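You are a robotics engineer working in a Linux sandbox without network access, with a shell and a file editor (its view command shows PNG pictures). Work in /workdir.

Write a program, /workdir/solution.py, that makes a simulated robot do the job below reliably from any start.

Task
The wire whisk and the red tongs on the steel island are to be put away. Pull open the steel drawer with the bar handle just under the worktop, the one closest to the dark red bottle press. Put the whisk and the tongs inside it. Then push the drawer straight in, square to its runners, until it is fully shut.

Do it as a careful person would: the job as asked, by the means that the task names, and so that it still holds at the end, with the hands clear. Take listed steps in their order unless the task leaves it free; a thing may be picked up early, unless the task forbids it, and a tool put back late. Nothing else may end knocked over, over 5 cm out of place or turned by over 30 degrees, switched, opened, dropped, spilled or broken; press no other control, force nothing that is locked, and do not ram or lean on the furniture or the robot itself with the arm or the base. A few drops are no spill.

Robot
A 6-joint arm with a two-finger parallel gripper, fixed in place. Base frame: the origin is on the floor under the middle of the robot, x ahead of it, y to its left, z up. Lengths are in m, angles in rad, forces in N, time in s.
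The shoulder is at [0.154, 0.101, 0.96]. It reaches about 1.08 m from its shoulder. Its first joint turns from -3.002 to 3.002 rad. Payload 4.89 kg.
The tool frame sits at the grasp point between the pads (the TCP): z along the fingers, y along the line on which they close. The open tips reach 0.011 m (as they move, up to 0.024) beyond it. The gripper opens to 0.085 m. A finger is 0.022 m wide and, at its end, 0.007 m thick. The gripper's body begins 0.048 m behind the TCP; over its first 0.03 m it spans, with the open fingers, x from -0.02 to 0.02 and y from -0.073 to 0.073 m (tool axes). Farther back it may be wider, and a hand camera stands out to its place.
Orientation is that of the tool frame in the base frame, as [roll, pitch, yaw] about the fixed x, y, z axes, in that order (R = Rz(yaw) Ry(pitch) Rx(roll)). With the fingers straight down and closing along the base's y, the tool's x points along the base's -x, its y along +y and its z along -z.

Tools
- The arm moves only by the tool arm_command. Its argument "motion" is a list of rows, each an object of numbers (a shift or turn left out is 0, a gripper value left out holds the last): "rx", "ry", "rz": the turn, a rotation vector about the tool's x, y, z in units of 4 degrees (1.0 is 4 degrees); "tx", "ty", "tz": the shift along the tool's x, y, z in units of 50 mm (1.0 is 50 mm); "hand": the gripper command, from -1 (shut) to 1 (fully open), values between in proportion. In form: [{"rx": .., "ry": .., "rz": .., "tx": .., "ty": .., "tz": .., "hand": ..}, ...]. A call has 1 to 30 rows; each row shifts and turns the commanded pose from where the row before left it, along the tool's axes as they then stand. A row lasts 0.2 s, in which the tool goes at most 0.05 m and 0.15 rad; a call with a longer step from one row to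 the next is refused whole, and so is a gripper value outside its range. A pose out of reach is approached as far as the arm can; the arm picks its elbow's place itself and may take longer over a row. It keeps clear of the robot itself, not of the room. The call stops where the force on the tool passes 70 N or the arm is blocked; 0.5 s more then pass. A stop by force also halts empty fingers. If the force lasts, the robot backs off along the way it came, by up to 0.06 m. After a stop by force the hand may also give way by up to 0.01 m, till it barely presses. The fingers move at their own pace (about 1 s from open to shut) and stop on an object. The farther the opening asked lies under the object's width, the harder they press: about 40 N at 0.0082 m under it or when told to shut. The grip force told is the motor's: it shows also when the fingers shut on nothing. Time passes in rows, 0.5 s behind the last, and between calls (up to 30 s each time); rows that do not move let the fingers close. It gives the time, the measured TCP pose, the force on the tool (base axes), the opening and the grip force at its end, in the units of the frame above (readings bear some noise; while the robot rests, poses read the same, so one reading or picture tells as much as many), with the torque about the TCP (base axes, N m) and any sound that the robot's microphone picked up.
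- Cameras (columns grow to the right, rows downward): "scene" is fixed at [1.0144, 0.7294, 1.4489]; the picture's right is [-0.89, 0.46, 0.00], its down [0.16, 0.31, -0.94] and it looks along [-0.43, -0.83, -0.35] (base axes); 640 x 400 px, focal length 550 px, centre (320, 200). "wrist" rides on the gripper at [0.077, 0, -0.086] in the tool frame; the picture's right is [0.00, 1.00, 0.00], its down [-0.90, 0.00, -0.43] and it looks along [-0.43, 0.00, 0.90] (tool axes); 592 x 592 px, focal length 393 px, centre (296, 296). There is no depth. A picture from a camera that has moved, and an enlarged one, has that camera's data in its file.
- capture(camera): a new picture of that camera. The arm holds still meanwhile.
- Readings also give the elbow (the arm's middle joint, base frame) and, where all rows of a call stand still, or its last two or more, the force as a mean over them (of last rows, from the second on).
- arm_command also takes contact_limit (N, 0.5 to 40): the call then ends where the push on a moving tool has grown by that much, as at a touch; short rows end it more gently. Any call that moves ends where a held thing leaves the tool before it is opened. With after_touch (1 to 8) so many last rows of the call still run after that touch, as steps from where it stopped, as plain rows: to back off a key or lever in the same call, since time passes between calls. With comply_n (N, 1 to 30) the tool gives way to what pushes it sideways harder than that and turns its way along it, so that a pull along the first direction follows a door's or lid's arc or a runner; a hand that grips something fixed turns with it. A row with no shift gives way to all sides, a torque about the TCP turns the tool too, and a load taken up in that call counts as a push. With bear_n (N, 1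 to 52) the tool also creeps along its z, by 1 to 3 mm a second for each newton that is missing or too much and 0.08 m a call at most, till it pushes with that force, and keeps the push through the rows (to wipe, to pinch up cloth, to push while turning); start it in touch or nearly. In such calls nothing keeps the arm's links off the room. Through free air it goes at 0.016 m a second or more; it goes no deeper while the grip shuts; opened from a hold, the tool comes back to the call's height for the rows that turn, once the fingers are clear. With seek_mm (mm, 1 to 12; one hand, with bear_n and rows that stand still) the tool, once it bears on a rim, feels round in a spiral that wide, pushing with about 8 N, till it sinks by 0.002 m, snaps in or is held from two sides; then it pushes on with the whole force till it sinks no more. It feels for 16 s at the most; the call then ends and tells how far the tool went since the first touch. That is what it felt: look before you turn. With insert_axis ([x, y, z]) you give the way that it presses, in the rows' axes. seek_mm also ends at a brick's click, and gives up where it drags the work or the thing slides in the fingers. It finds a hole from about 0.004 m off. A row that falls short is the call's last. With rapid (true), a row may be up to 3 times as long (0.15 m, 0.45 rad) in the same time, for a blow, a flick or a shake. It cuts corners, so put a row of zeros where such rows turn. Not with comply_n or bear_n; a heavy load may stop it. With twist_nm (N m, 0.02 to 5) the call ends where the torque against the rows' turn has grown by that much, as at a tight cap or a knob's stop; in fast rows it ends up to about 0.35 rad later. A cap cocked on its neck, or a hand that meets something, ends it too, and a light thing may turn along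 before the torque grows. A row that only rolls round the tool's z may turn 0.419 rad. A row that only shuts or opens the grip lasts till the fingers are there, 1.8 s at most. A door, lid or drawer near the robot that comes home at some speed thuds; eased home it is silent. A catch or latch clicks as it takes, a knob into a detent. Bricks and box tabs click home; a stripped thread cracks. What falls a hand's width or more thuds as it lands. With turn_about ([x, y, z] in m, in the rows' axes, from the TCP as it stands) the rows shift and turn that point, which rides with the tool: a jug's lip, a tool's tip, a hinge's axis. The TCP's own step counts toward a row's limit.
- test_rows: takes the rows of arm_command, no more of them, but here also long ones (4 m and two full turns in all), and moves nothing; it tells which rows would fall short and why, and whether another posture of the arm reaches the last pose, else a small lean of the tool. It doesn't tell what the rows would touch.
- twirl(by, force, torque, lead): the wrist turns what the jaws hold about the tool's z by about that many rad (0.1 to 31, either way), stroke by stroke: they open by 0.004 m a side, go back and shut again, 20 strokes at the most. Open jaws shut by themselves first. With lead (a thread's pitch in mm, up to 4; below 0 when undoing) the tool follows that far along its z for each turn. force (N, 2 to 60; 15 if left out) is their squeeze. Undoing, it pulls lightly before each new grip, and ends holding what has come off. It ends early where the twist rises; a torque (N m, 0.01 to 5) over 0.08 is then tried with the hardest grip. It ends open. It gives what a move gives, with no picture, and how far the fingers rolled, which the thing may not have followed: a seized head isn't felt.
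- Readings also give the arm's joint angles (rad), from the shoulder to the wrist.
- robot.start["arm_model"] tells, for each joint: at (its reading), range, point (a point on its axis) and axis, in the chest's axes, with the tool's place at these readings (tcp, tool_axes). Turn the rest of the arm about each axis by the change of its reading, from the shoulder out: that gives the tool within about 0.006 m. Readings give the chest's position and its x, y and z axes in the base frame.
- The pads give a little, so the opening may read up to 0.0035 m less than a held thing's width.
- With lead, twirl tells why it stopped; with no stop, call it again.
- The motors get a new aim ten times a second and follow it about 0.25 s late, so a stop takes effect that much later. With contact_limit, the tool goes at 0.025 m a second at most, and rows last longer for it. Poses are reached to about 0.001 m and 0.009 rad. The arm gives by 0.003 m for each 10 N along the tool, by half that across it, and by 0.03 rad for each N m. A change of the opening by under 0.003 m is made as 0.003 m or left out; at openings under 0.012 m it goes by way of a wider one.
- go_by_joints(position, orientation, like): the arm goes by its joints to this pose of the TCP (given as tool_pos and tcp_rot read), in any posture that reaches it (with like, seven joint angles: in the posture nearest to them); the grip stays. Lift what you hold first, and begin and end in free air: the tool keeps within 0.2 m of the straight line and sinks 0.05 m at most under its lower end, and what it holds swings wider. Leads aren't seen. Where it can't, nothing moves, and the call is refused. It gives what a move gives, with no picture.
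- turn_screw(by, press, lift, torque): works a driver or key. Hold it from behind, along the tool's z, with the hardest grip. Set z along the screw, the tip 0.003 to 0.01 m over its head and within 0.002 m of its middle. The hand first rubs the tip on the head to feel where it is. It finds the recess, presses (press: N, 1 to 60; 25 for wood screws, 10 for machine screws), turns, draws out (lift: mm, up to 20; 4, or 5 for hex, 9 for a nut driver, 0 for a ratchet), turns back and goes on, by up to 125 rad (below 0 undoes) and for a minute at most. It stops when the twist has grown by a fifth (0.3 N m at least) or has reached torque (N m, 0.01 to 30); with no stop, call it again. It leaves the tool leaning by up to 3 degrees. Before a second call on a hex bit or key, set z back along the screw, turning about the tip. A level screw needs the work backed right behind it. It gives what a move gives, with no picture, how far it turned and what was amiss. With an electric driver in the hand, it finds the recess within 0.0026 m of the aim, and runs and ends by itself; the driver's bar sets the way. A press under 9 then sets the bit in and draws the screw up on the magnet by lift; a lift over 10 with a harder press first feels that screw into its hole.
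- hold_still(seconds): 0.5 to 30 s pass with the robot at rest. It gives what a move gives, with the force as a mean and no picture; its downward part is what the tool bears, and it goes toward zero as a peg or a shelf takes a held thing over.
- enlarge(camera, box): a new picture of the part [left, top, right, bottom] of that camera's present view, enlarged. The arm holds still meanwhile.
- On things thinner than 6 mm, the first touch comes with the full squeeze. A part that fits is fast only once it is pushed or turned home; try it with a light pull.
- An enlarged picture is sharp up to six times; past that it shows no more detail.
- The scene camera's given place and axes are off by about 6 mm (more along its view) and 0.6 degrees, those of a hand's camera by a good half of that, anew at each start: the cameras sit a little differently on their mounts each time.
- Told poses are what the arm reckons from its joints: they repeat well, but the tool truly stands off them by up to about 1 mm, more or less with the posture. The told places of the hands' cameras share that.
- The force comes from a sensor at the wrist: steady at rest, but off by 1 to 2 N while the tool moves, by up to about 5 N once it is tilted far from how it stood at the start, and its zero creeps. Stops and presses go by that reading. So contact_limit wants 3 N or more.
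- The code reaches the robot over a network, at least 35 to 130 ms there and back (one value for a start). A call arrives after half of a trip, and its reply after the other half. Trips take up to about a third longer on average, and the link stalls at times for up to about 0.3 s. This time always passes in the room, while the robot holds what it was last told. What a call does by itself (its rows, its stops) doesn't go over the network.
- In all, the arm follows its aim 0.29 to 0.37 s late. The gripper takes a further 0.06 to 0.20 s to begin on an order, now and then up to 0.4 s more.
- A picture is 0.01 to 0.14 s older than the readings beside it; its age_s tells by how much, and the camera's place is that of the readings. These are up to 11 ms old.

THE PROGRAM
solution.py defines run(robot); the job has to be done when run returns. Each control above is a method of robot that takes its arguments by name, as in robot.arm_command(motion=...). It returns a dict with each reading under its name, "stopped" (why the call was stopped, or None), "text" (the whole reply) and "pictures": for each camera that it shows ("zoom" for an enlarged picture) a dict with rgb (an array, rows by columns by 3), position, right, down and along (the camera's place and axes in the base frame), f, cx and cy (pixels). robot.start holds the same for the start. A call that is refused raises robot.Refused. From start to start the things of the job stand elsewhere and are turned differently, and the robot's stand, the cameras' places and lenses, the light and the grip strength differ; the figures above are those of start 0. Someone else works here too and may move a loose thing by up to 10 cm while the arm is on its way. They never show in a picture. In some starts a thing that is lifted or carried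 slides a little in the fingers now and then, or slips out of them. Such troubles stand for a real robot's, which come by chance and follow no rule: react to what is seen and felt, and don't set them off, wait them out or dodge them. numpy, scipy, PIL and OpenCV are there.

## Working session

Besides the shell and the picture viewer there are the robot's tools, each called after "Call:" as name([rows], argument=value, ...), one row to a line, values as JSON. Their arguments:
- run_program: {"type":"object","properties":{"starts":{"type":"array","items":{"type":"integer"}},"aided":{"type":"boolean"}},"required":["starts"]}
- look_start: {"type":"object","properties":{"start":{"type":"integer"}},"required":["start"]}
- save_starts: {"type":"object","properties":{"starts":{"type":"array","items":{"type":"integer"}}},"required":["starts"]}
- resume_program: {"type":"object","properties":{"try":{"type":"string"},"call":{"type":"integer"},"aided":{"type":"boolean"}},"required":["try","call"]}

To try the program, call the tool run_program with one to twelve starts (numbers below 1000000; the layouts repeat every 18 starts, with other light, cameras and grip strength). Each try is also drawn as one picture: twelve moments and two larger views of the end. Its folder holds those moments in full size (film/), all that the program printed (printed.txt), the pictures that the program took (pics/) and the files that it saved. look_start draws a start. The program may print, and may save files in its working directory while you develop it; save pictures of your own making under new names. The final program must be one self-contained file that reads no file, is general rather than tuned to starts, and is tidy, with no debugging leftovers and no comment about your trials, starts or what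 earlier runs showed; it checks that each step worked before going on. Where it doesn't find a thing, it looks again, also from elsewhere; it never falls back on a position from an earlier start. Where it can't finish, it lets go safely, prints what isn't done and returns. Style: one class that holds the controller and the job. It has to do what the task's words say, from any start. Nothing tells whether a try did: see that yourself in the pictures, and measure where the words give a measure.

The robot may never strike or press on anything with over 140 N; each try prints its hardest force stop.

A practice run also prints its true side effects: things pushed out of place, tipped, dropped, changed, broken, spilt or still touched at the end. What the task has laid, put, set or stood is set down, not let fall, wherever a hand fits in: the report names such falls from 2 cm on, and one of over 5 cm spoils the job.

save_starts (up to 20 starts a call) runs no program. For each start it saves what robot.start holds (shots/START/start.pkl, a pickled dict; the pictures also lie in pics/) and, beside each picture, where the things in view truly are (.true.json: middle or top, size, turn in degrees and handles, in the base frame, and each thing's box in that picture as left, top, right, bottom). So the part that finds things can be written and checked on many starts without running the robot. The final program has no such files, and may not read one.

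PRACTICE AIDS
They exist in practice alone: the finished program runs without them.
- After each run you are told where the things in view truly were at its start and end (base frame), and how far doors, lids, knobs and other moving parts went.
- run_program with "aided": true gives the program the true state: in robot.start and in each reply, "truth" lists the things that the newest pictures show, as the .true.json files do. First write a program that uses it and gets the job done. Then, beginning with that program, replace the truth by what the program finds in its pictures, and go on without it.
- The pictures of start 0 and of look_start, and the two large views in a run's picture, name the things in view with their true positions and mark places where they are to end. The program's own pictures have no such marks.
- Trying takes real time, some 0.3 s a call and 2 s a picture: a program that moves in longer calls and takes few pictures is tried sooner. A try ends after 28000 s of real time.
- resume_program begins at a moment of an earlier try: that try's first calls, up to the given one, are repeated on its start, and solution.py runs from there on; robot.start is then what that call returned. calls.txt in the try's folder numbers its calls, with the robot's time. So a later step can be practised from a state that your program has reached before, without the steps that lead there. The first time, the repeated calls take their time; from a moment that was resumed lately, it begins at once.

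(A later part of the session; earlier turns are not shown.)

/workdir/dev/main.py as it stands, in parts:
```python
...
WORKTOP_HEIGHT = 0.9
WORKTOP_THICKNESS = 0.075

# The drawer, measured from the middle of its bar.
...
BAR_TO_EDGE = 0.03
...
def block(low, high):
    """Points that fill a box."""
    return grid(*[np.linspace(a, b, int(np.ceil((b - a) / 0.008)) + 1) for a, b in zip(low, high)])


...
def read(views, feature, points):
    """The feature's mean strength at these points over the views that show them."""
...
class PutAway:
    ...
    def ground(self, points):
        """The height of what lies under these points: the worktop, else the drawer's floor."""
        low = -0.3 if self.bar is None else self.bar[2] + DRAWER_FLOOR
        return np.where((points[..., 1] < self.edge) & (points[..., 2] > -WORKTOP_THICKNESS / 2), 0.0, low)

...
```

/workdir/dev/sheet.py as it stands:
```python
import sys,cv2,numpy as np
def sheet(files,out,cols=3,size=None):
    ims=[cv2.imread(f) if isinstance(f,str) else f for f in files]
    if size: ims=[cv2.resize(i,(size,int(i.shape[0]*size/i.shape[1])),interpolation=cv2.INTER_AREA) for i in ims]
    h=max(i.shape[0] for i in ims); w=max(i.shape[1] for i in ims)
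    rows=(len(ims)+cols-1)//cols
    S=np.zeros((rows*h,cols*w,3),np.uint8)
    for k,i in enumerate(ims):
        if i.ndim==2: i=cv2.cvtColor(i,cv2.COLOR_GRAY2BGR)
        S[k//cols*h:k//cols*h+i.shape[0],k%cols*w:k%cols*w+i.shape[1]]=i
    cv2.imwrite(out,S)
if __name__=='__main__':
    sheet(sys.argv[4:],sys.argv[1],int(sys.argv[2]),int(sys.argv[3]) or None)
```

```bash
cd /workdir; sed -n 680,1100p dev/main.py; echo ------; cat dev/debug.py; echo -----; cat dev/sim.py; echo -----; cat dev/t10.py
```

```text
                    return load
        raise RuntimeError(f"there is no room to take the {thing.name} to the drawer")

    # ------------------------------------------------------------ motion

    def follow(self, corners, step=0.04, **options):
        """Moves through the corners and tells whether the arm was stopped on the way."""
        poses = sweep([self.pose, *np.repeat(corners, 2, axis=0)[:-1]], step, max(3.5 * step, 0.05))
        axes = attitude(poses)
        shifts = np.einsum("nij,ni->nj", axes[:-1], np.diff(poses[:, :3], axis=0)) / 0.05
        turns = Rotation.from_matrix(np.swapaxes(axes[:-1], 1, 2) @ axes[1:]).as_rotvec() / np.radians(4)
        rows = [dict(zip(("tx", "ty", "tz", "rx", "ry", "rz"), row)) for row in np.c_[shifts, turns].tolist()]
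        for first in range(0, len(rows), 30):
            self.state = self.robot.arm_command(motion=rows[first:first + 30], **options)
            if self.state["stopped"]:
                return True
        return False

    def nudge(self, shift, step=0.04, **options):
        return self.follow([shifted(self.pose, shift)], step, **options)

    def is_at(self, pose, within=0.01):
        miss = self.pose - pose
        return np.linalg.norm(miss[:3]) < within and np.linalg.norm(miss[3:]) < 5 * within

    def go(self, goal):
        """Goes to a pose in free air by a clear path."""
        goal = self.unwound(goal)
        for _ in range(3):
            before = self.pose
            path = self.route(before, goal, self.opening, self.load)
            if path is None:
                break
            stopped = self.follow(path[1:], 0.04 if self.load is None else 0.025)
            self.check_load()
            if self.is_at(goal):
                return
            if stopped:
                self.nudge(0.03 * unit(before[:3] - self.pose[:3] + 0.01 * UP))
        raise RuntimeError("the arm found no way to where it had to go")

    def grip(self, opening):
        hand = float(np.clip(2 * opening / FULL_OPENING - 1, -1, 1))
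        self.state = self.robot.arm_command(motion=[{"hand": hand}])
        return self.opening

    def check_load(self):
        if self.load is not None and self.opening < 0.5 * self.load.width:
            name, self.load = self.load.thing.name, None
            raise RuntimeError(f"the {name} slipped from the fingers")

    def look(self, eye, target, right):
        """Puts the hand camera at the eye, aimed at the target, and gives its reply."""
        along = unit(np.subtract(target, eye))
        right = unit(right - along * dot(right, along))
        start = self.view(self.robot.start)
        to_camera = attitude(start.tool).T @ start.axes.T
        axes = np.c_[right, np.cross(along, right), along] @ to_camera.T
        self.go(tool_pose(eye - axes @ attitude(start.tool).T @ (start.eye - start.tool[:3]), axes))
        if self.opening < FULL_OPENING - 0.003:
            self.grip(FULL_OPENING)
        return self.snap()

    def look_at_worktop(self, x):
        return self.look(np.array([x, 0.225, 0.39]), (x, -0.075, 0.0), ALONG)

    # ------------------------------------------------------------ finding things

    def find_press(self):
        """Finds the press, takes its frame and maps what stands round it."""
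        self.nudge(max(0.35 - self.pose[2], 0.0) * UP)
        foot = find_column(self.view(self.robot.start, "scene"))
        others = [self.shoulder * [1, 1, 0] + 0.72 * yawed(bearing)[:, 0] for bearing in (0, 0.7, -0.7, 1.4, -1.4)]
        for foot in [foot] + others:
            ahead = unit((foot - self.shoulder) * [1, 1, 0])
            first = self.look(foot - 0.38 * ahead + 0.48 * UP, foot, np.cross(UP, ahead))
            plate, quality = search([self.view(first)], PRESS, foot - [0.35, 0.35, 0], foot + [0.35, 0.35, 0])
            if quality > 0.5:
                break
        else:
            raise RuntimeError("the bottle press was not found")
        if dot(yawed(plate[3])[:, 1], self.shoulder - plate[:3]) < 0:
            plate[3] += np.pi
        self.take_frame(plate)
        self.obstacles["press"] = PRESS.solid
        replies = [first, self.look_at_worktop(-0.05), self.look_at_worktop(0.17)]
        self.camera_offset = camera_offset([self.view(reply) for reply in replies])
        self.take_frame(refine([self.view(reply) for reply in replies], PRESS, np.zeros(4),
                               (0.003, 0.003, 0.003, 0.02))[0])
        views = [self.view(reply) for reply in replies]
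        self.obstacles["unsurveyed"] = block((-0.6, -0.26, 0.0), (0.6, -0.26, 0.2))
        self.map_worktop(views)
        return views

    def take_frame(self, pose):
        self.frame = np.r_[placed(pose[:3], self.frame)[0], self.frame[3] + pose[3]]

    def map_worktop(self, views):
        low, high = (-0.45, -0.25, 0.0), (0.55, 0.16, 0.025)
        bottles = [placed(BOTTLE.solid, pose) for pose in find_bottles(views, low, high)]
        self.obstacles["loose"] = np.vstack(bottles + [find_clutter(views, low, high)])

    def find_bar(self, views):
        """Finds the bar of the drawer under the worktop near the press."""
        self.edge = 0.25
        poses = grid(np.arange(-0.35, 0.35, 0.006), np.arange(0.15, 0.25, 0.02),
                     np.arange(-0.25, -0.05, 0.005), [0.0])
        for x in (0.15, 0.0, 0.3):
            front = self.view(self.look(np.array([x, 0.555, 0.12]), (x - 0.03, 0.195, -0.16), ALONG))
            bar = poses[match([front], BAR, poses).argmax()]
            sight = bar + np.outer(np.arange(-0.08, 0.08, 0.003), np.r_[unit(bar[:3] - front.eye), 0])
            bar = sight[match([front, *views], BAR, sight).argmax()]
            bar, quality = refine([front, *views], BAR, bar, (0.002, 0.002, 0.002, 0))
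            if quality > 0.5:
                self.edge = bar[1] - BAR_TO_EDGE
                self.obstacles["edge"] = block((-0.45, self.edge, -WORKTOP_THICKNESS), (0.7, self.edge, 0.0))
                self.note_drawer(bar[:3])
                return
        raise RuntimeError("the drawer's bar was not found")

    def note_drawer(self, bar):
        self.bar = bar
        self.obstacles["drawer"] = BAR.solid + bar

    def note(self, thing, pose):
        if pose is None:
            self.lies_at.pop(thing.name, None)
            self.obstacles.pop(thing.name, None)
        else:
            self.lies_at[thing.name] = pose
            self.obstacles[thing.name] = placed(thing.solid, pose)

    def survey_worktop(self, things, places):
        views = [self.view(self.look_at_worktop(x)) for x in places]
        for thing in things:
            pose, quality = search(views, thing, (-0.4, -0.25, 0.0), (0.5, self.edge + 0.07, 0.0))
            self.note(thing, pose if quality > thing.least_match else None)

    def survey_drawer(self, thing=None):
        """Looks into the open drawer, maps what it holds and searches it for the thing."""
        x, floor = self.bar[0], self.bar[2] + DRAWER_FLOOR
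        views = [self.view(self.look(np.array([x + side, self.edge + out, 0.2]),
                                     (x, self.edge + 0.04, floor), ALONG))
                 for side, out in ((-0.04, 0.3), (0.04, 0.2))]
        low = (x - DRAWER_HALF_WIDTH, self.bar[1] + DRAWER_BACK, floor)
        high = (x + DRAWER_HALF_WIDTH, self.bar[1] + DRAWER_FRONT, floor + 0.006)
        self.obstacles["contents"] = find_clutter(views, low, high)
        if thing is not None:
            pose, quality = search(views, thing, low, high)
            self.note(thing, pose if quality > thing.least_match else None)

    # ------------------------------------------------------------ the drawer

    def take_bar(self):
        """Grips the bar from above and in front; tells whether it is in the fingers."""
        grasp = self.unwound(np.r_[self.bar, np.pi, np.radians(42), 0.0])
        fingers = attitude(grasp)[:, 2]
        self.go(shifted(grasp, -0.13 * fingers))
        self.grip(0.036)
        self.follow([shifted(grasp, -0.05 * fingers)])
        blocked = self.follow([shifted(grasp, -0.002 * fingers)], 0.02, contact_limit=8)
        if (not blocked or self.is_at(grasp)) and abs(self.grip(0.0) - BAR_THICKNESS) < 0.004:
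            return True
        self.leave_bar()
        return False

    def leave_bar(self):
        self.grip(0.036)
        self.nudge(-0.13 * attitude(self.pose)[:, 2])

    def open_drawer(self, views):
        for _ in range(3):
            self.find_bar(views)
            if self.take_bar():
                break
        else:
            raise RuntimeError("the drawer's bar could not be gripped")
        self.shut_grip = self.pose
        self.nudge(0.36 * OUT, 0.02, comply_n=8, contact_limit=15)
        self.open_grip = self.pose
        travel = self.open_grip[:3] - self.shut_grip[:3]
        held = abs(self.opening - BAR_THICKNESS) < 0.004
        self.note_drawer(self.bar + travel)
        self.leave_bar()
        if not held or travel[1] < 0.25:
            raise RuntimeError("the drawer did not come out")

    def shut_drawer(self):
        if not self.take_bar():
            raise RuntimeError("the drawer's bar could not be gripped")
        travel = self.shut_grip[:3] - self.open_grip[:3]
        inward, start = unit(travel), self.pose
        left = dot(self.shut_grip[:3] - start[:3], inward)
        if not self.nudge((left - 0.008) * inward, 0.02, comply_n=8, contact_limit=20):
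            self.nudge(0.02 * inward, 0.001, contact_limit=10)
        gap = dot(self.shut_grip[:3] - self.pose[:3], inward)
        self.note_drawer(self.bar + self.pose[:3] - start[:3])
        self.leave_bar()
        if gap > 0.003:
            raise RuntimeError(f"the drawer stopped {gap:.3f} m short of shut")

    # ------------------------------------------------------------ the things

    def locate(self, things):
        """Finds the first of these things, and notes the others that lie on the worktop."""
        thing = things[0]
        self.survey_worktop(things, (0.17, -0.05))
        if thing.name not in self.lies_at:
            self.survey_drawer(thing)
        if thing.name not in self.lies_at:
            self.survey_worktop(things, (-0.15, 0.07, 0.28))
        if thing.name not in self.lies_at:
            raise RuntimeError(f"the {thing.name} cannot be seen")

    def confirm(self, thing):
        """Checks from close by that the thing still lies where it was seen."""
        known = self.lies_at[thing.name]
        pose, quality = refine([self.view(self.snap())], thing, known)
        ends = np.outer(thing.holds[[0, -1]], ALONG)
        along, across, _ = np.abs((placed(ends, pose) - placed(ends, known)) @ yawed(known[3])).max(0)
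        if quality < 0.65 * thing.least_match or along > 0.025 or across > 0.009:
            raise RuntimeError(f"the {thing.name} has moved")

    def pick(self, load):
        thing, hover = load.thing, shifted(load.grasp, HOVER * UP)
        self.go(hover)
        self.grip(FULL_OPENING)
        self.confirm(thing)
        self.grip(load.opening)
        self.way_out = hover
        self.follow([shifted(load.grasp, 0.065 * UP)])
        self.follow([load.grasp], 0.02, contact_limit=5)
        if not self.is_at(load.grasp, 0.006):
            raise RuntimeError(f"the fingers met something beside the {thing.name}")
        self.snap()
        load.width = self.grip(0.0)
        if not thing.squeezed[0] < load.width < thing.squeezed[1]:
            self.grip(load.opening)
            raise RuntimeError(f"the fingers missed the {thing.name}")
        self.note(thing, None)
        self.load = load
        self.nudge(LIFT * UP, 0.02)
        self.check_load()
        self.way_out = None

    def lower(self, above, place):
        """Takes the load down from above to its place, and tells whether it rests there.

        If it has tipped in the fingers, one end touches first: the hand then tips to level it.
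        """
        back = (above - place)[:3] / (above - place)[2]
        self.way_out = above
        if above[2] - place[2] > 0.16:
            self.follow([shifted(place, 0.16 * back)], 0.025)
        for _ in range(4):
            self.check_load()
            self.nudge((place[2] - 0.012 - self.pose[2]) * back, 0.02, contact_limit=5)
            self.check_load()
            short = self.pose[2] - place[2]
            if short < 0.015:
                return True
            before = self.state["ft_torque"]
            self.nudge(-0.003 * back)
            twist = np.subtract(self.state["ft_torque"], before) @ yawed(self.frame[3]) @ attitude(self.pose)[:, 1]
            self.nudge(0.005 * back)
            low_end = np.max(np.sign(twist) * self.load.balls[:, 0])
            level = self.pose - [0, 0, 0, 0, 0, np.sign(twist) * min(short / low_end, 0.35)]
            if abs(twist) < 0.08 or abs(level[5]) > 0.9 or self.follow([level], 0.01, contact_limit=8):
                break
        return False

    def release(self):
        load, pose = self.load, self.pose
        self.nudge((0.001 + max(finger_drop(pose, load.opening) - finger_drop(pose, load.width), 0)) * UP)
        self.load = None
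        self.grip(load.opening)

    def withdraw(self):
        """Takes the hand back out by the way that it went in."""
        if self.way_out is not None:
            self.follow([self.way_out], 0.03)
            self.way_out = None

    def put_down(self):
        load, thing = self.load, self.load.thing
        self.follow(load.path[1:], 0.025)
        self.check_load()
        if not self.is_at(load.path[-1]):
            self.go(load.path[-1])
        if not self.lower(load.path[-1], load.place):
            raise RuntimeError(f"the {thing.name} did not go down into the drawer")
        self.release()
        self.withdraw()
        self.survey_drawer(thing)
        if thing.name not in self.lies_at:
            raise RuntimeError(f"the {thing.name} cannot be seen in the drawer")

    def let_go(self):
        """Frees the hand. What it still holds is laid back where it was taken from."""
        self.withdraw()
        if self.load is not None:
            try:
                above = shifted(self.load.grasp, LIFT * UP)
                self.go(above)
                self.lower(above, self.load.grasp)
            except RuntimeError:
                self.way_out = self.pose
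                if self.load is not None:
                    self.nudge(-0.4 * UP, 0.02, contact_limit=6)
            if self.load is not None:
                self.release()
            self.withdraw()

    def fill_drawer(self):
        left = [WHISK, TONGS]
        self.survey_drawer()
        for _ in range(12):
            thing = left[0]
            try:
                self.locate(left)
                self.pick(self.plan(thing, deep=len(left) > 1))
                self.put_down()
            except RuntimeError as trouble:
                print(f"Trying again: {trouble}.")
                self.let_go()
                continue
            left.remove(thing)
            self.to_do.remove(f"put the {thing.name} in the drawer")
            if not left:
                return
        raise RuntimeError("too many tries went wrong")

    def run(self):
        try:
            self.open_drawer(self.find_press())
            self.to_do.remove("open the drawer")
            self.fill_drawer()
            self.shut_drawer()
            print("Done: the whisk and the tongs are in the drawer, and it is shut.")
        except (RuntimeError, self.robot.Refused) as trouble:
            self.let_go()
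            print(f"Stopped because {trouble}. Not done: {', '.join(self.to_do)}.")


def run(robot):
    PutAway(robot).run()
------


# ---- development logging
import pickle as _pk, time as _tm
np.set_printoptions(precision=3, suppress=True, linewidth=200)
_LOG = []
_ME = []
def _log(*a):
    _LOG.append(" ".join(str(x) for x in a))
def _short(x):
    if isinstance(x, SimpleNamespace): return getattr(x, "name", None) or ("%s at %.3f open %.3f place %s" % (x.grasp, x.at, x.opening, getattr(x, "place", "")) if hasattr(x, "balls") else getattr(x, "feature", "view"))
    if isinstance(x, dict): return "reply"
    if isinstance(x, (list, tuple)): return "(" + ", ".join(_short(y) for y in x) + ")"
    if isinstance(x, (float, np.floating)): return "%.4f" % x
    if isinstance(x, np.ndarray) and x.size > 40: return "array"
    return str(x).replace("\n", "")
def _wrap(name):
    f = getattr(PutAway, name)
    def g(self, *a, **k):
        t = _tm.process_time()
        try:
            r = f(self, *a, **k)
        except RuntimeError as e:
            _log(name, "RAISED", e); raise
        st = self.state
        if name == "follow":
            if k or st["stopped"] or not self.is_at(a[0][-1]):
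                _log(" %.0f follow" % st["time"], k, "goal", a[0][-1], "at", self.pose, "w", self.opening, "F", st["force"], (st["stopped"] or "")[:70], st.get("heard", ""))
        elif name == "route":
            ld = a[3]
            if r is None: _log("  route NONE", a[0], a[1])
            elif len(r) > 2: _log("  route", len(r), _short(r[1:-1]) if ld else "", "room %.2f" % self.room(sweep(r, 0.015, 0.06), self.scene(ld and ld.thing.name), a[2], ld).min(), "cpu %.1f" % (_tm.process_time() - t))
        elif name == "grip":
            if a[0] == 0: _log("  grip", r, st["grasp_force"])
        else:
            _log("%.0f" % st["time"], name, _short(a), "->", _short(r), "cpu %.1f" % (_tm.process_time() - t))
        return r
    setattr(PutAway, name, g)
for _n in [n for n in vars(PutAway) if n.startswith(("plan", "lower", "find", "put", "take_bar", "open_", "shut_", "stow", "follow", "route", "grip", "let_go"))]:
    if callable(getattr(PutAway, _n)): _wrap(_n)
def _wrapf(name):
    f = globals()[name]
    def g(views, shape, *a, **k):
        _DEPTH.append(1); r = f(views, shape, *a, **k); _DEPTH.pop()
        if not _DEPTH and shape is not BOTTLE: _log("   ", name, _short(shape), len(views), r[0], "%.2f" % r[1])
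        return r
    globals()[name] = g
_DEPTH = []
_wrapf("search"); _wrapf("refine")
class _Spy:
    def __init__(self, robot): self.r = robot; self.start = robot.start; self.Refused = robot.Refused; self.n = 0
    def __getattr__(self, k): return getattr(self.r, k)
    def arm_command(self, **k):
        r = self.r.arm_command(**k)
        if r["stopped"] and "as much as was asked" not in r["stopped"]: _log("   STOP", r["stopped"], r["joint angles"])
        if "heard" in r["text"]: _log("   HEARD", [l for l in r["text"].split("\n") if "heard" in l])
        if len(k["motion"]) == 1 and "hand" in k["motion"][0] and _ME[0].open_grip is not None and _EXTRA and r["gripper_width"] < 0.08: self.capture(camera="wrist")
        return r
    def capture(self, camera):
        r = self.r.capture(camera=camera); self.n += 1; me = _ME[0]
        _pk.dump(dict(reply=r, frame=me.frame, offset=me.camera_offset, state=me.state, lies=dict(me.lies_at), bar=me.bar, edge=me.edge, load=None if me.load is None else {k: v for k, v in vars(me.load).items() if k != "thing"}), open("cap%02d.pkl" % self.n, "wb"))
        _log("   cap", self.n, "".join(" TRUE %s %s %s t%s" % (t["name"], me.local(t["centre"]), round((np.radians(t["yaw"]) - me.frame[3]) % 6.2832, 2), t["tilt"]) for t in r.get("truth", []) if t["name"] in ("whisk", "tongs")))
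        return r
_EXTRA = False
def run(robot):
    me = PutAway(_Spy(robot)); _ME[:] = [me]
    try:
        me.run()
    finally:
        _log("frame", me.frame)
        open("log.txt", "w").write("\n".join(_LOG) + "\n")
-----
from main import *
import pickle,json,time
np.set_printoptions(linewidth=200,suppress=True,precision=3)
class R: pass
def setup(s,opened=True):
    r=R(); r.start=pickle.load(open(f'/workdir/shots/{s}/start.pkl','rb'))
    T={t['name']:t for t in json.load(open(f'/workdir/shots/{s}/pics/000_scene.true.json'))['things']}
    dr=T['crown cap drawer'];H=np.array(dr['handles'][0]);n=unit(np.array(dr['axis']));u=np.cross(n,UP)
    me=PutAway(r); me.frame=np.r_[(H-0.15*u-0.195*n)[:2],0.9,np.arctan2(u[1],u[0])]
    me.edge=0.165
    me.obstacles=dict(press=PRESS.solid,edge=block((-0.45,.165,-.075),(0.7,.165,0)),unsurveyed=block((-0.6,-0.26,0.0),(0.6,-0.26,0.2)),
      loose=np.vstack([placed(BOTTLE.solid,np.array([x,-.016,0,0])) for x in(-.18,-.28)]+[block((x-.012,-.12,.012),(x+.012,.13,.025)) for x in(.285,.335,.385)]),
      contents=np.vstack([block((x-.015,y-.015,-.198),(x+.015,y+.015,-.195)) for x in(.035,.095,.165,.232) for y in(.302,.38)]))
    me.note_drawer(np.array([.15,.515 if opened else .195,-.135]))
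    for th,off in((WHISK,[-0.023,0,0]),(TONGS,[-0.126,-0.016,0])):
        if th.name in T:
            y=np.radians(T[th.name]['yaw']); me.note(th,np.r_[me.local(np.r_[T[th.name]['centre'][:2],0.9]+yawed(y)@off),y-me.frame[3]])
    return me
def put(me,pose,w):
    Rm=yawed(me.frame[3])@attitude(pose)
    me.state=dict(me.state,tool_pos=placed(pose[:3],me.frame)[0],tcp_rot=Rotation.from_matrix(Rm).as_euler('xyz'),gripper_width=w)
-----
from sim import *
import sys
W1=np.array([-0.054,0.131,0.324,1.571,0,0.21])
for s in map(int,sys.argv[1:]):
    me=setup(s); put(me,W1,0.085)
    for th in(WHISK,TONGS):
        t=time.time()
        try: ld=me.plan(th,th is WHISK)
        except RuntimeError as e: print(s,e,time.time()-t); continue
        P=sweep(ld.path,0.012,0.06); rm=me.room(P,me.scene(th.name),ld.width,ld); t1=time.time()-t
        r=me.route(W1,shifted(ld.grasp,HOVER*UP),0.085)
        print(s,th.name,'at',round(ld.at,3),np.degrees(ld.grasp[3:]).round(),'room %.2f'%me.room(ld.grasp,me.scene(),ld.opening,None,True),'place',ld.place[:2],np.degrees(ld.place[3:5]).round(),'path',len(ld.path),'room %.2f zmax %.2f len %.2f cpu %.0f'%(rm.min(),P[:,2].max(),span(np.diff(P,axis=0)).sum(),t1),None if r is None else len(r))
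        if len(ld.path)>4: print(ld.path)
        a=attitude(ld.place); c=ld.place[:3]+ld.balls[:,[0,1,3]]@a.T; d=c[-1]-c[0]; y=np.arctan2(d[1],d[0])
        me.note(th,np.r_[(c[0]-yawed(y)@th.carried[0,:3])[:2],-0.201,y])
```

View /workdir/start0/pics/000_scene.png

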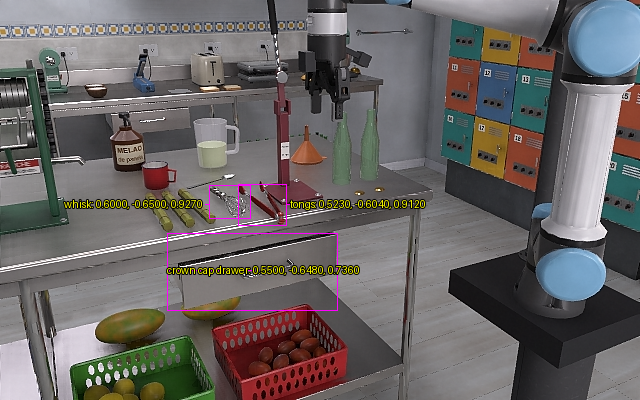

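```bash
cd /workdir; ls runs; ls runs/013 runs/012 runs/011 2>/dev/null | head -60; cat dev/caps.py; nproc
```

```text
002_start0
003_start0
005_start7
005_start9
006_start0
006_start1
006_start10
006_start11
006_start2
006_start3
006_start4
006_start5
006_start6
006_start7
006_start8
006_start9
007_start12
007_start13
007_start14
007_start15
007_start16
007_start17
007_start27
008_start2
009_start2
010_start2
011_start0
011_start1
011_start15
011_start7
011_start9
012_start2
013_start9
import sys,pickle,cv2
sys.path.insert(0,'/workdir/dev')
from sheet import sheet
d=sys.argv[1]; ims=[]
for n in sys.argv[4:]:
    im=pickle.load(open(f'/workdir/runs/{d}/cap{int(n):02d}.pkl','rb'))['reply']['pictures']['wrist']['rgb'][...,::-1].copy()
    cv2.putText(im,n,(8,30),0,1,(0,255,255),2); ims.append(im)
sheet(ims,'/workdir/pics/s1.png',int(sys.argv[2]),int(sys.argv[3]))
2
```

```bash
cd /workdir; python - <<'E'
import re
s=open('dev/main.py').read()
s=s.replace('''WORKTOP_THICKNESS = 0.075
''','''WORKTOP_THICKNESS = 0.037
APRON_SETBACK, APRON_BOTTOM = 0.015, -0.078
''')
s=s.replace('''(points[..., 2] > -WORKTOP_THICKNESS / 2)''','''(points[..., 2] > -WORKTOP_THICKNESS)''')
s=s.replace('''                self.edge = bar[1] - BAR_TO_EDGE
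                self.obstacles["edge"] = block((-0.45, self.edge, -WORKTOP_THICKNESS), (0.7, self.edge, 0.0))
                self.note_drawer(bar[:3])
''','''                self.note_edge(bar[1] - BAR_TO_EDGE)
                self.note_drawer(bar[:3])
''')
s=s.replace('''    def note_drawer(self, bar):''','''    def note_edge(self, y):
        self.edge, apron = y, y - APRON_SETBACK
        self.obstacles["edge"] = np.vstack([block((-0.45, y, -WORKTOP_THICKNESS), (0.7, y, 0.0)),
                                            block((-0.45, apron, APRON_BOTTOM), (0.7, apron, -WORKTOP_THICKNESS))])

    def note_drawer(self, bar):''')
open('dev/main.py','w').write(s)
s=open('dev/sim.py').read()
s=s.replace("edge=block((-0.45,.165,-.075),(0.7,.165,0)),","")
s=s.replace("    me.note_drawer(","    me.note_edge(.165); me.note_drawer(")
open('dev/sim.py','w').write(s)
E
cd dev; timeout 550 python t10.py 0 1 2 7 11 14; cd ..; ls runs/011_start0; cat runs/011_start0/log.txt | head -80
```

```text
0 whisk at -0.03 [270.  -5. -28.] room 1.21 place [0.114 0.208] [180.  28.] path 2 room 1.35 zmax 0.08 len 0.46 cpu 2 2
0 tongs at 0.115 [88. 15.  0.] room 1.20 place [0.136 0.259] [  8. -28.] path 2 room 0.89 zmax 0.08 len 0.40 cpu 2 2
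1 whisk at -0.03 [97. 10. -7.] room 1.14 place [0.107 0.202] [180.  28.] path 4 room 1.23 zmax 0.08 len 0.36 cpu 3 2
1 tongs at 0.115 [90. 15. 21.] room 1.34 place [0.13  0.257] [180.   0.] path 4 room 1.12 zmax 0.08 len 0.36 cpu 3 2
2 whisk at -0.03 [261. -10. -28.] room 1.36 place [0.114 0.203] [180.  28.] path 2 room 1.32 zmax 0.08 len 0.44 cpu 2 4
2 tongs at 0.115 [90. 15. 21.] room 1.34 place [0.13  0.257] [180.   0.] path 4 room 1.16 zmax 0.08 len 0.36 cpu 3 2
7 whisk at -0.03 [270.   0. -21.] room 1.23 place [0.111 0.208] [180.  28.] path 2 room 1.23 zmax 0.08 len 0.46 cpu 2 2
7 tongs at 0.115 [176.  20.   0.] room 1.27 place [0.136 0.26 ] [188.  28.] path 4 room 0.53 zmax 0.08 len 0.30 cpu 2 2
11 whisk at -0.03 [270.  -5. -28.] room 1.08 place [0.093 0.209] [188.  28.] path 2 room 1.34 zmax 0.08 len 0.45 cpu 2 2
11 there is no room to take the tongs to the drawer 2.7629542350769043
14 whisk at -0.03 [270.   0. -21.] room 1.23 place [0.111 0.208] [180.  28.] path 2 room 1.23 zmax 0.08 len 0.46 cpu 2 2
14 tongs at 0.115 [101.  15.   7.] room 1.18 place [0.139 0.26 ] [  8. -28.] path 4 room 0.83 zmax 0.08 len 0.45 cpu 3 2
calls.txt
cap01.pkl
cap02.pkl
cap03.pkl
cap04.pkl
cap05.pkl
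cap06.pkl
cap07.pkl
cap08.pkl
cap09.pkl
cap10.pkl
cap11.pkl
cap12.pkl
cap13.pkl
cap14.pkl
cap15.pkl
cap16.pkl
film
film.png
log.txt
pics
printed.txt
solution.py
   cap 1  TRUE whisk [ 0.6   -0.65   0.027] 1.57 t0 TRUE tongs [ 0.523 -0.604  0.012] 4.68 t2
    search maroon 1 [ 0.397 -0.664  0.     0.01 ] 0.77
   cap 2  TRUE whisk [0.203 0.011 0.027] 1.56 t0 TRUE tongs [0.127 0.058 0.012] 4.67 t2
   cap 3  TRUE whisk [0.203 0.011 0.027] 1.56 t0 TRUE tongs [0.127 0.058 0.012] 4.67 t2
    refine maroon 3 [ 0.001  0.001  0.001 -0.002] 0.78
9 find_press () -> (view, view, view) cpu 1.9
   cap 4  TRUE whisk [0.202 0.011 0.026] 1.56 t0 TRUE tongs [0.125 0.058 0.011] 4.67 t2
    refine steel 4 [ 0.151  0.191 -0.134  0.   ] 0.61
13 find_bar ((view, view, view)) -> None cpu 1.2
 24 follow {'contact_limit': 8} goal [ 0.151  0.192 -0.133  3.142  0.733  0.   ] at [ 0.152  0.192 -0.132  3.141  0.735  0.005] w 0.0355 F [-1.3, 1.1, -0.3]  
  grip 0.0115 40.1
26 take_bar () -> True cpu 0.0
 39 follow {'comply_n': 8, 'contact_limit': 15} goal [ 0.152  0.553 -0.134  3.143  0.734  0.003] at [ 0.153  0.514 -0.134  3.142  0.739  0.004] w 0.0115 F [-2.0, -0.6, 0.7] stopped in row 18: the force on the tool changed by as much as was ask 
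43 open_drawer ((view, view, view)) -> None cpu 1.3
   cap 5  TRUE whisk [0.202 0.011 0.026] 1.56 t0 TRUE tongs [0.125 0.058 0.011] 4.67 t2
   cap 6  TRUE whisk [0.202 0.011 0.026] 1.56 t0 TRUE tongs [0.125 0.058 0.011] 4.67 t2
50 survey_drawer () -> None cpu 0.3
   cap 7  TRUE whisk [0.202 0.011 0.026] 1.56 t0 TRUE tongs [0.125 0.058 0.011] 4.67 t2
   cap 8  TRUE whisk [0.202 0.011 0.026] 1.56 t0 TRUE tongs [0.125 0.058 0.011] 4.67 t2
    search whisk 2 [ 0.202 -0.004  0.     1.593] 0.56
    search tongs 2 [0.116 0.19  0.    4.667] 0.89
54 survey_worktop ((whisk, tongs), (0.1700, -0.0500)) -> None cpu 1.4
54 locate ((whisk, tongs)) -> None cpu 1.4
54 choose_grasp (whisk) -> [ 0.203 -0.023  0.028  4.735  0.    -0.367] at -0.025 open 0.044 room 1.21 cpu 0.5
   cap 9  TRUE whisk [0.202 0.011 0.026] 1.56 t0 TRUE tongs [0.125 0.058 0.011] 4.67 t2
    refine whisk 1 [ 0.206 -0.005  0.     1.585] 0.56
63 confirm (whisk) -> None cpu 0.1
 68 follow {'contact_limit': 5} goal [ 0.203 -0.023  0.028  4.735  0.    -0.367] at [ 0.203 -0.023  0.028  4.732  0.005 -0.367] w 0.0447 F [-0.5, 0.4, 0.1]  
  grip 0.02 40.0
72 pick (whisk) -> None cpu 0.6
72 choose_place (True) -> ([ 0.118  0.348  0.08   3.142  0.489 -0.367], [ 0.118  0.216 -0.168  3.142  0.489 -0.367]) cpu 1.6
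 86 follow {'contact_limit': 6} goal [ 0.118  0.21  -0.179  3.142  0.489 -0.367] at [ 0.12   0.214 -0.172  3.136  0.484 -0.361] w 0.02 F [-0.2, 0.0, 0.3] stopped in row 8: the force on the tool changed by as much as was aske 
   cap 10  TRUE whisk [ 0.153  0.201 -0.175] 6.26 t0 TRUE tongs [0.125 0.058 0.011] 4.67 t2
   cap 11  TRUE whisk [ 0.153  0.201 -0.175] 6.26 t0 TRUE tongs [0.125 0.058 0.011] 4.67 t2
    search whisk 2 [ 0.131  0.199 -0.2    6.274] 0.42
98 survey_drawer (whisk) -> None cpu 0.6
98 put_down () -> None cpu 2.3
   cap 12  TRUE whisk [ 0.153  0.201 -0.175] 6.26 t0 TRUE tongs [0.125 0.058 0.011] 4.67 t2
   cap 13  TRUE whisk [ 0.153  0.201 -0.175] 6.26 t0 TRUE tongs [0.125 0.058 0.011] 4.67 t2
    search tongs 2 [0.116 0.189 0.    4.665] 0.90
103 survey_worktop ((tongs), (0.1700, -0.0500)) -> None cpu 0.9
103 locate ((tongs)) -> None cpu 0.9
103 choose_grasp (tongs) -> [0.112 0.109 0.026 1.524 0.    0.   ] at 0.080 open 0.063 room 1.43 cpu 1.1
   cap 14  TRUE whisk [ 0.153  0.201 -0.175] 6.26 t0 TRUE tongs [0.125 0.058 0.011] 4.67 t2
    refine tongs 1 [0.116 0.187 0.    4.671] 0.97
108 confirm (tongs) -> None cpu 0.1
 113 follow {'contact_limit': 5} goal [0.112 0.109 0.026 1.524 0.    0.   ] at [ 0.112  0.109  0.026  1.521  0.004 -0.   ] w 0.0633 F [-0.4, 0.1, 0.2]  
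  grip 0.0135 39.5
116 pick (tongs) -> None cpu 1.2
116 choose_place (False) -> ([0.13  0.291 0.08  3.142 0.122 0.   ], [ 0.13   0.26  -0.173  3.142  0.122  0.   ]) cpu 1.1
 130 follow {'contact_limit': 6} goal [ 0.13   0.259 -0.185  3.142  0.122  0.   ] at [ 0.131  0.261 -0.168  3.14   0.124 -0.002] w 0.0135 F [0.2, 0.4, 1.4] stopped in row 7: the force on the tool changed by as much as was aske 
   cap 15  TRUE whisk [ 0.153  0.2   -0.175] 6.26 t0 TRUE tongs [ 0.18   0.27  -0.187] 6.26 t0
   cap 16  TRUE whisk [ 0.153  0.2   -0.175] 6.26 t0 TRUE tongs [ 0.18   0.27  -0.187] 6.26 t0
    search tongs 2 [ 0.049  0.263 -0.2    6.245] 0.90
141 survey_drawer (tongs) -> None cpu 0.9
141 put_down () -> None cpu 2.0
 151 follow {'contact_limit': 8} goal [ 0.153  0.513 -0.133  3.142  0.733  0.   ] at [ 0.153  0.512 -0.133  3.137  0.732  0.004] w 0.0365 F [-0.6, 0.6, 0.0]  
  grip 0.0115 39.7
153 take_bar () -> True cpu 0.0
 166 follow {'comply_n': 8, 'contact_limit': 20} goal [ 0.151  0.201 -0.133  3.141  0.733  0.003] at [ 0.151  0.204 -0.133  3.145  0.731  0.012] w 0.0115 F [-5.7, 5.4, -0.1]  
 170 follow {'contact_limit': 10} goal [ 0.151  0.184 -0.133  3.145  0.731  0.012] at [ 0.151  0.194 -0.133  3.144  0.732  0.016] w 0.0115 F [-3.6, 4.5, -0.4] stopped in row 16: the force on the tool changed by as much as was ask 
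173 shut_drawer () -> None cpu 0.1
frame [ 0.398 -0.663  0.901  0.008]
```

```bash
cd /workdir; python dev/caps.py 011_start0 3 440 6 9 10 11 15 16
```

```text
(no output)
```

View /workdir/pics/s1.png

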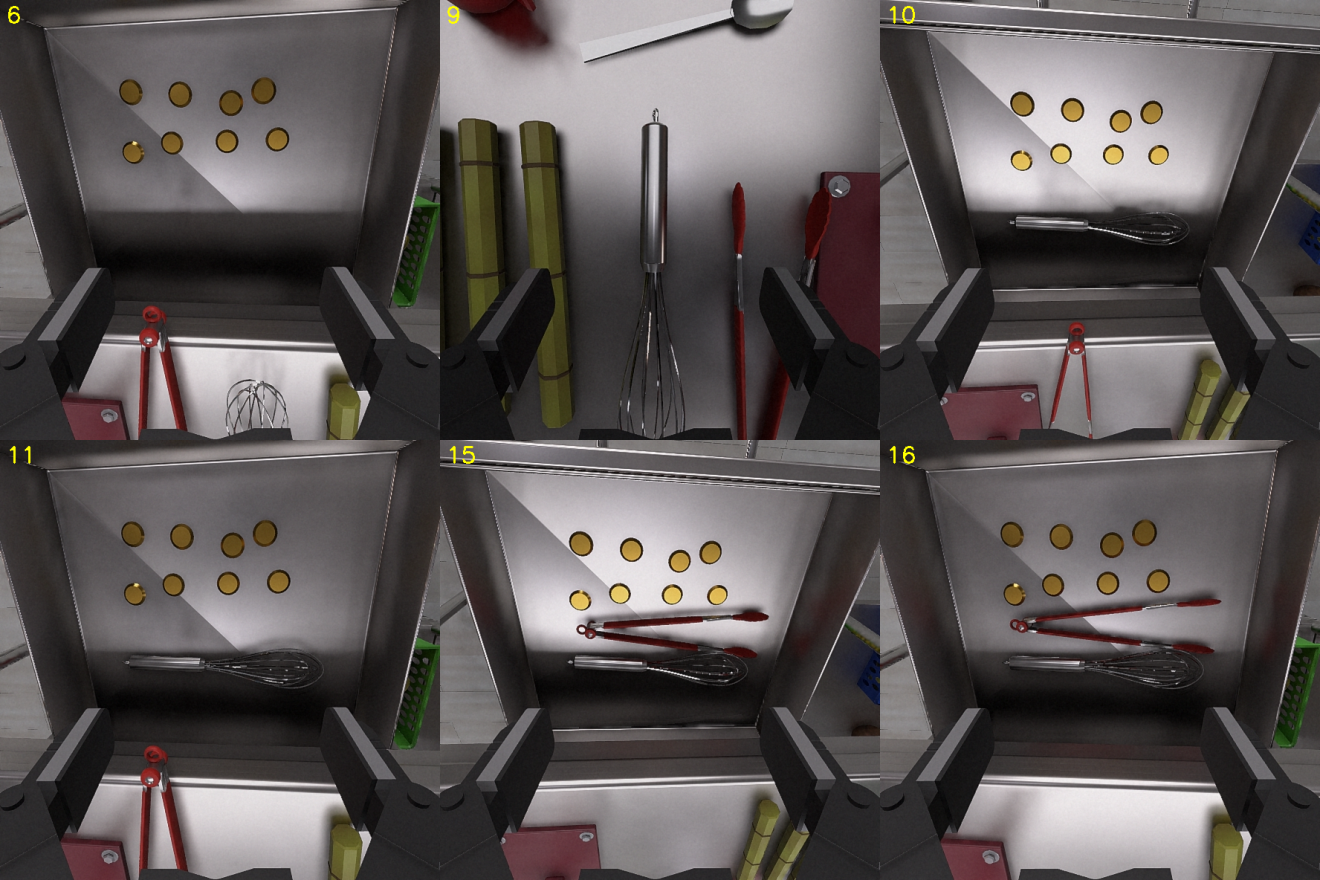

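```bash
cd /workdir; cat runs/012_start2/log.txt | grep -v cap | cut -c1-220 | sed -n 14,70p; cat dev/e6.py | head -60
```

```text
  grip 0.0208 22.6
37 pick (whisk) -> None cpu 0.7
 49 follow {'contact_limit': 6} goal [ 0.182 -0.076  0.018  4.552 -0.175 -0.611] at [ 0.182 -0.076  0.029  4.547 -0.18  -0.612] w 0.0208 F [2.1, -0.6, 2.2] stopped in row 2: the force on the tool changed by as much as wa
53 let_go () -> None cpu 0.0
  route [[ 0.182 -0.076  0.08   4.557 -0.176 -0.613] [ 0.163  0.032  0.175  3.612  0.036 -0.257] [ 0.155  0.099  0.26   2.579  0.04  -0.031] [ 0.174  0.13   0.324  1.572  0.001  0.21 ]] room 1.33 cpu 0.6
    search whisk 1 [ 0.191 -0.012  0.     1.399] 0.65
    search tongs 1 [ 0.11  -0.144  0.     1.565] 0.89
64 survey_worktop ((whisk, tongs), (0.1700)) -> None cpu 1.8
64 choose_grasp (whisk) -> [ 0.186 -0.059  0.03   4.54  -0.175 -0.611] at -0.060 open 0.044 room 1.31 cpu 0.1
  route [[ 0.173  0.129  0.325  1.568 -0.004  0.21 ] [ 0.147  0.122  0.286  2.734  0.126  0.021] [ 0.155  0.05   0.232  3.921 -0.057 -0.291] [ 0.186 -0.059  0.14   4.54  -0.175 -0.611]] room 1.41 cpu 0.5
    refine whisk 1 [ 0.188 -0.011  0.     1.407] 0.34
74 confirm (whisk) -> None cpu 0.1
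 80 follow {'contact_limit': 5} goal [ 0.186 -0.059  0.03   4.54  -0.175 -0.611] at [ 0.186 -0.059  0.03   4.533 -0.174 -0.612] w 0.0443 F [2.2, -0.2, 1.4]  
  grip 0.0208 23.0
83 pick (whisk) -> None cpu 0.7
 95 follow {'contact_limit': 6} goal [ 0.186 -0.059  0.018  4.54  -0.175 -0.611] at [ 0.187 -0.059  0.03   4.544 -0.174 -0.616] w 0.0208 F [2.1, -0.5, 2.2] stopped in row 2: the force on the tool changed by as much as wa
99 let_go () -> None cpu 0.0
  route [[ 0.186 -0.059  0.08   4.533 -0.174 -0.613] [ 0.161  0.053  0.178  3.477 -0.032 -0.251] [ 0.155  0.093  0.249  2.676  0.013 -0.012] [ 0.174  0.13   0.324  1.572  0.001  0.21 ]] room 1.44 cpu 0.7
    search whisk 1 [ 0.193 -0.015  0.     1.4  ] 0.63
    search tongs 1 [ 0.11  -0.144  0.     1.564] 0.89
110 survey_worktop ((whisk, tongs), (0.1700)) -> None cpu 2.1
110 choose_grasp (whisk) -> [ 0.19  -0.041  0.029  4.541 -0.087 -0.489] at -0.035 open 0.044 room 1.25 cpu 0.1
  route [[ 0.173  0.128  0.325  1.572  0.001  0.206] [ 0.159  0.084  0.272  2.446  0.068  0.038] [ 0.17   0.04   0.211  3.453  0.061 -0.214] [ 0.19  -0.041  0.139  4.541 -0.087 -0.489]] room 1.12 cpu 0.6
    refine whisk 1 [ 0.191 -0.008  0.     1.398] 0.44
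121 confirm (whisk) -> None cpu 0.1
 126 follow {'contact_limit': 5} goal [ 0.19  -0.041  0.029  4.541 -0.087 -0.489] at [ 0.189 -0.04   0.029  4.542 -0.091 -0.486] w 0.0447 F [1.7, -0.5, 0.7]  
  grip 0.0204 22.3
130 pick (whisk) -> None cpu 0.8
 142 follow {'contact_limit': 6} goal [ 0.19  -0.041  0.017  4.541 -0.087 -0.489] at [ 0.19  -0.041  0.029  4.542 -0.09  -0.49 ] w 0.0204 F [1.4, -1.0, 1.5] stopped in row 2: the force on the tool changed by as much as w
145 let_go () -> None cpu 0.0
  route [[ 0.19  -0.04   0.08   4.541 -0.09  -0.487] [ 0.181  0.036  0.174  3.517  0.002 -0.184] [ 0.169  0.079  0.242  2.553  0.045 -0.03 ] [ 0.174  0.13   0.324  1.572  0.001  0.21 ]] room 1.13 cpu 0.6
    search whisk 1 [ 0.194 -0.014  0.     1.393] 0.67
    search tongs 1 [ 0.11  -0.144  0.     1.564] 0.89
157 survey_worktop ((whisk, tongs), (0.1700)) -> None cpu 2.0
157 choose_grasp (whisk) -> [ 0.194 -0.023  0.029  4.534 -0.087 -0.367] at -0.015 open 0.044 room 1.36 cpu 0.1
  route [[ 0.173  0.13   0.323  1.57  -0.005  0.208] [ 0.175  0.093  0.27   2.441  0.063  0.069] [ 0.177  0.038  0.203  3.497  0.056 -0.18 ] [ 0.194 -0.023  0.139  4.534 -0.087 -0.367]] room 1.29 cpu 0.5
    refine whisk 1 [ 0.192 -0.009  0.     1.401] 0.51
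167 confirm (whisk) -> None cpu 0.1
 173 follow {'contact_limit': 5} goal [ 0.194 -0.023  0.029  4.534 -0.087 -0.367] at [ 0.194 -0.023  0.029  4.539 -0.084 -0.366] w 0.0447 F [1.4, -0.3, 0.5]  
  grip 0.0204 22.6
176 pick (whisk) -> None cpu 0.8
 188 follow {'contact_limit': 6} goal [ 0.194 -0.023  0.017  4.534 -0.087 -0.367] at [ 0.193 -0.023  0.029  4.53  -0.089 -0.375] w 0.0199 F [1.3, -0.3, 1.4] stopped in row 2: the force on the tool changed by as much as w
192 let_go () -> None cpu 0.0
  route [[ 0.194 -0.022  0.079  4.54  -0.088 -0.366] [ 0.18   0.061  0.212  3.34   0.005 -0.1  ] [ 0.18   0.096  0.278  2.318 -0.022  0.043] [ 0.174  0.13   0.324  1.572  0.001  0.21 ]] room 1.14 cpu 0.6
    search whisk 1 [ 0.193 -0.015  0.     1.366] 0.66
    search tongs 1 [ 0.11  -0.144  0.     1.565] 0.90
203 survey_worktop ((whisk, tongs), (0.1700)) -> None cpu 2.1
203 choose_grasp (tongs) -> [ 0.112 -0.075  0.029  1.565  0.087  0.489] at 0.060 open 0.058 room 0.90 cpu 0.1
    refine tongs 1 [ 0.11  -0.147  0.     1.574] 0.60
209 confirm (tongs) -> None cpu 0.1
 215 follow {'contact_limit': 5} goal [ 0.112 -0.075  0.029  1.565  0.087  0.489] at [ 0.112 -0.075  0.029  1.562  0.083  0.492] w 0.0588 F [1.5, -0.5, 0.8]  
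  grip 0.0145 23.0
218 pick (tongs) -> None cpu 0.2
 230 follow {'contact_limit': 6} goal [ 0.112 -0.075  0.017  1.565  0.087  0.489] at [ 0.112 -0.075  0.03   1.561  0.086  0.489] w 0.0145 F [1.3, -0.3, 1.0] stopped in row 2: the force on the tool changed by as much as w
234 let_go () -> None cpu 0.0
    search whisk 1 [ 0.194 -0.013  0.     1.377] 0.61
    search tongs 1 [ 0.118 -0.141  0.     1.649] 0.90
def _exp(self):
    self.find_bar(self.find_press())
    for thing,hs in ((WHISK,(-0.085,-0.06,-0.035,-0.015)),(TONGS,(0.06,0.08,0.10,0.13,0.16,0.19,0.22))):
        for h in hs:
            thing.holds=np.array([h])
            try:
                self.survey_worktop([WHISK,TONGS],(0.17,))
                f0=self.robot.hold_still(seconds=0.5)
                self.pick(thing)
                self.nudge(0.06*UP,0.03)
                out=[]
                for w in (0.5,4):
                    r=self.robot.hold_still(seconds=w)
                    t=[t for t in self.robot.capture(camera='wrist')['truth'] if t['name']==thing.name]
                    out.append((t[0]['tilt'],round(self.local(t[0]['centre'])[2]-self.pose[2],3)) if t else None)
                print(thing.name,h,'w',self.opening,self.state['grasp_force'],out,r['mean force'],r['ft_torque'])
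                self.let_go()
                r=self.robot.hold_still(seconds=2); print('     empty',r['mean force'],r['ft_torque'])
            except RuntimeError as e:
                print(thing.name,h,e); self.let_go()
PutAway.run=_exp
```

```bash
cd /workdir; cat runs/012_start2/printed.txt; cat runs/013_start9/printed.txt | head -40; grep -n "ft_torque\|torque" runs/013_start9/calls.txt | head
```

```text
whisk -0.085 w 0.0208 22.7 [(0, np.float64(-0.004)), (0, np.float64(-0.004))] [1.94, -0.2, -0.31] [0.01, 0.21, -0.16]
     empty [1.98, -0.26, 0.55] [0.06, 0.21, -0.18]
whisk -0.06 w 0.0208 22.5 [(0, np.float64(-0.005)), (0, np.float64(-0.005))] [1.88, -0.19, -0.75] [0.02, 0.19, -0.17]
     empty [2.17, -0.4, 0.06] [0.05, 0.24, -0.19]
whisk -0.035 w 0.0204 22.7 [(1, np.float64(-0.003)), (1, np.float64(-0.003))] [1.22, -0.25, -1.05] [-0.01, 0.15, -0.08]
     empty [1.68, -0.3, 0.21] [0.02, 0.21, -0.12]
whisk -0.015 w 0.0199 22.5 [(1, np.float64(-0.003)), (1, np.float64(-0.003))] [1.25, -0.55, -1.04] [0.1, 0.14, -0.08]
     empty [1.21, -0.35, 0.0] [0.07, 0.14, -0.08]
tongs 0.06 w 0.0145 22.7 [(5, np.float64(-0.015)), (5, np.float64(-0.015))] [1.4, -0.26, -1.38] [-0.06, 0.15, -0.1]
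     empty [1.5, -0.32, -0.13] [0.05, 0.17, -0.13]
tongs 0.08 w 0.0137 22.6 [(5, np.float64(-0.015)), (5, np.float64(-0.015))] [1.16, -0.7, -1.52] [-0.01, 0.11, -0.06]
     empty [1.08, -0.51, 0.07] [0.06, 0.11, -0.06]
tongs 0.1 w 0.0128 21.5 [(0, np.float64(-0.014)), (0, np.float64(-0.014))] [1.43, -0.23, -1.48] [-0.03, 0.14, -0.07]
     empty [1.38, 0.12, 0.01] [-0.01, 0.14, -0.08]
tongs 0.13 w 0.012 22.8 [(6, np.float64(-0.015)), (6, np.float64(-0.015))] [0.85, -0.75, -1.34] [0.07, 0.08, -0.01]
     empty [0.69, -0.62, -0.25] [0.03, 0.06, -0.01]
tongs 0.16 w 0.0107 22.1 [(9, np.float64(-0.016)), (10, np.float64(-0.016))] [1.32, -0.57, -1.45] [0.07, 0.17, -0.06]
     empty [1.36, -0.32, -0.11] [0.0, 0.18, -0.05]
tongs 0.19 w 0.0101 23.1 [(10, np.float64(-0.014)), (10, np.float64(-0.014))] [0.99, -0.8, -1.43] [0.12, 0.14, -0.02]
     empty [0.82, -0.81, -0.11] [0.09, 0.07, -0.02]
tongs 0.22 the fingers missed the tongs
179.1 [-0.075 -0.112  0.08 ] 0.0143 35.6 [-0.3, 0.4, -2.0] None [('tongs', 15), ('glass ', 0), ('glass ', 0)] []
180.3 [-0.121 -0.112  0.115] 0.0169 14.5 [0.9, -1.2, -2.1] None [('tongs', 27), ('glass ', 0), ('glass ', 0)] []
181.5 [-0.168 -0.112  0.149] 0.014 35.8 [-0.7, 0.5, -1.2] None [('tongs', 26), ('glass ', 0), ('glass ', 0)] []
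182.7 [-0.214 -0.113  0.184] 0.014 35.6 [-0.8, 0.1, -1.2] None [('tongs', 24), ('glass ', 0), ('glass ', 0)] []
183.9 [-0.261 -0.113  0.218] 0.014 35.9 [-1.0, 0.2, -1.5] None [('tongs', 26), ('glass ', 0), ('glass ', 0)] []
185.1 [-0.307 -0.114  0.253] 0.014 35.8 [-1.0, 0.4, -1.4] None [('tongs', 25), ('glass ', 0), ('glass ', 0)] []
186.3 [-0.354 -0.114  0.287] 0.014 36.0 [-1.1, -0.1, -1.4] None [('tongs', 23), ('glass ', 0), ('glass ', 0)] []
187.6 [-0.312 -0.077  0.285] 0.014 36.1 [-0.9, 0.0, -1.0] None [('tongs', 30), ('glass ', 0), ('glass ', 0)] []
189.0 [-0.271 -0.04   0.282] 0.014 35.6 [-1.0, 0.3, -1.0] None [('tongs', 34), ('glass ', 0), ('glass ', 4)] []
190.4 [-0.229 -0.002  0.28 ] 0.014 35.6 [-0.2, 0.4, -1.5] None [('tongs', 37), ('glass ', 0), ('glass ', 29)] []
191.8 [-0.188  0.035  0.277] 0.014 35.6 [0.0, 0.5, -1.3] None [('tongs', 41), ('glass ', 0), ('glass ', 91)] ['heard: thud']
193.2 [-0.146  0.072  0.275] 0.014 35.7 [0.2, 1.1, -1.9] None [('tongs', 45), ('glass ', 0), ('glass ', 91)] []
194.4 [-0.106  0.086  0.252] 0.014 36.2 [0.0, 0.4, -1.5] None [('tongs', 42), ('glass ', 91), ('glass ', 0)] []
195.6 [-0.066  0.1    0.23 ] 0.014 35.9 [-0.1, 0.7, -1.6] None [('tongs', 39), ('glass ', 91), ('glass ', 0)] []
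196.8 [-0.025  0.115  0.207] 0.014 35.6 [-0.8, 0.1, -1.6] None [('tongs', 37), ('glass ', 91), ('glass ', 0)] []
198.0 [0.015 0.129 0.185] 0.014 36.0 [-0.9, 0.6, -1.3] None [('tongs', 36), ('glass ', 91), ('glass ', 0)] []
199.2 [0.055 0.143 0.162] 0.014 35.7 [-0.9, 0.1, -1.5] None [('tongs', 34), ('glass ', 91), ('glass ', 0)] []
```

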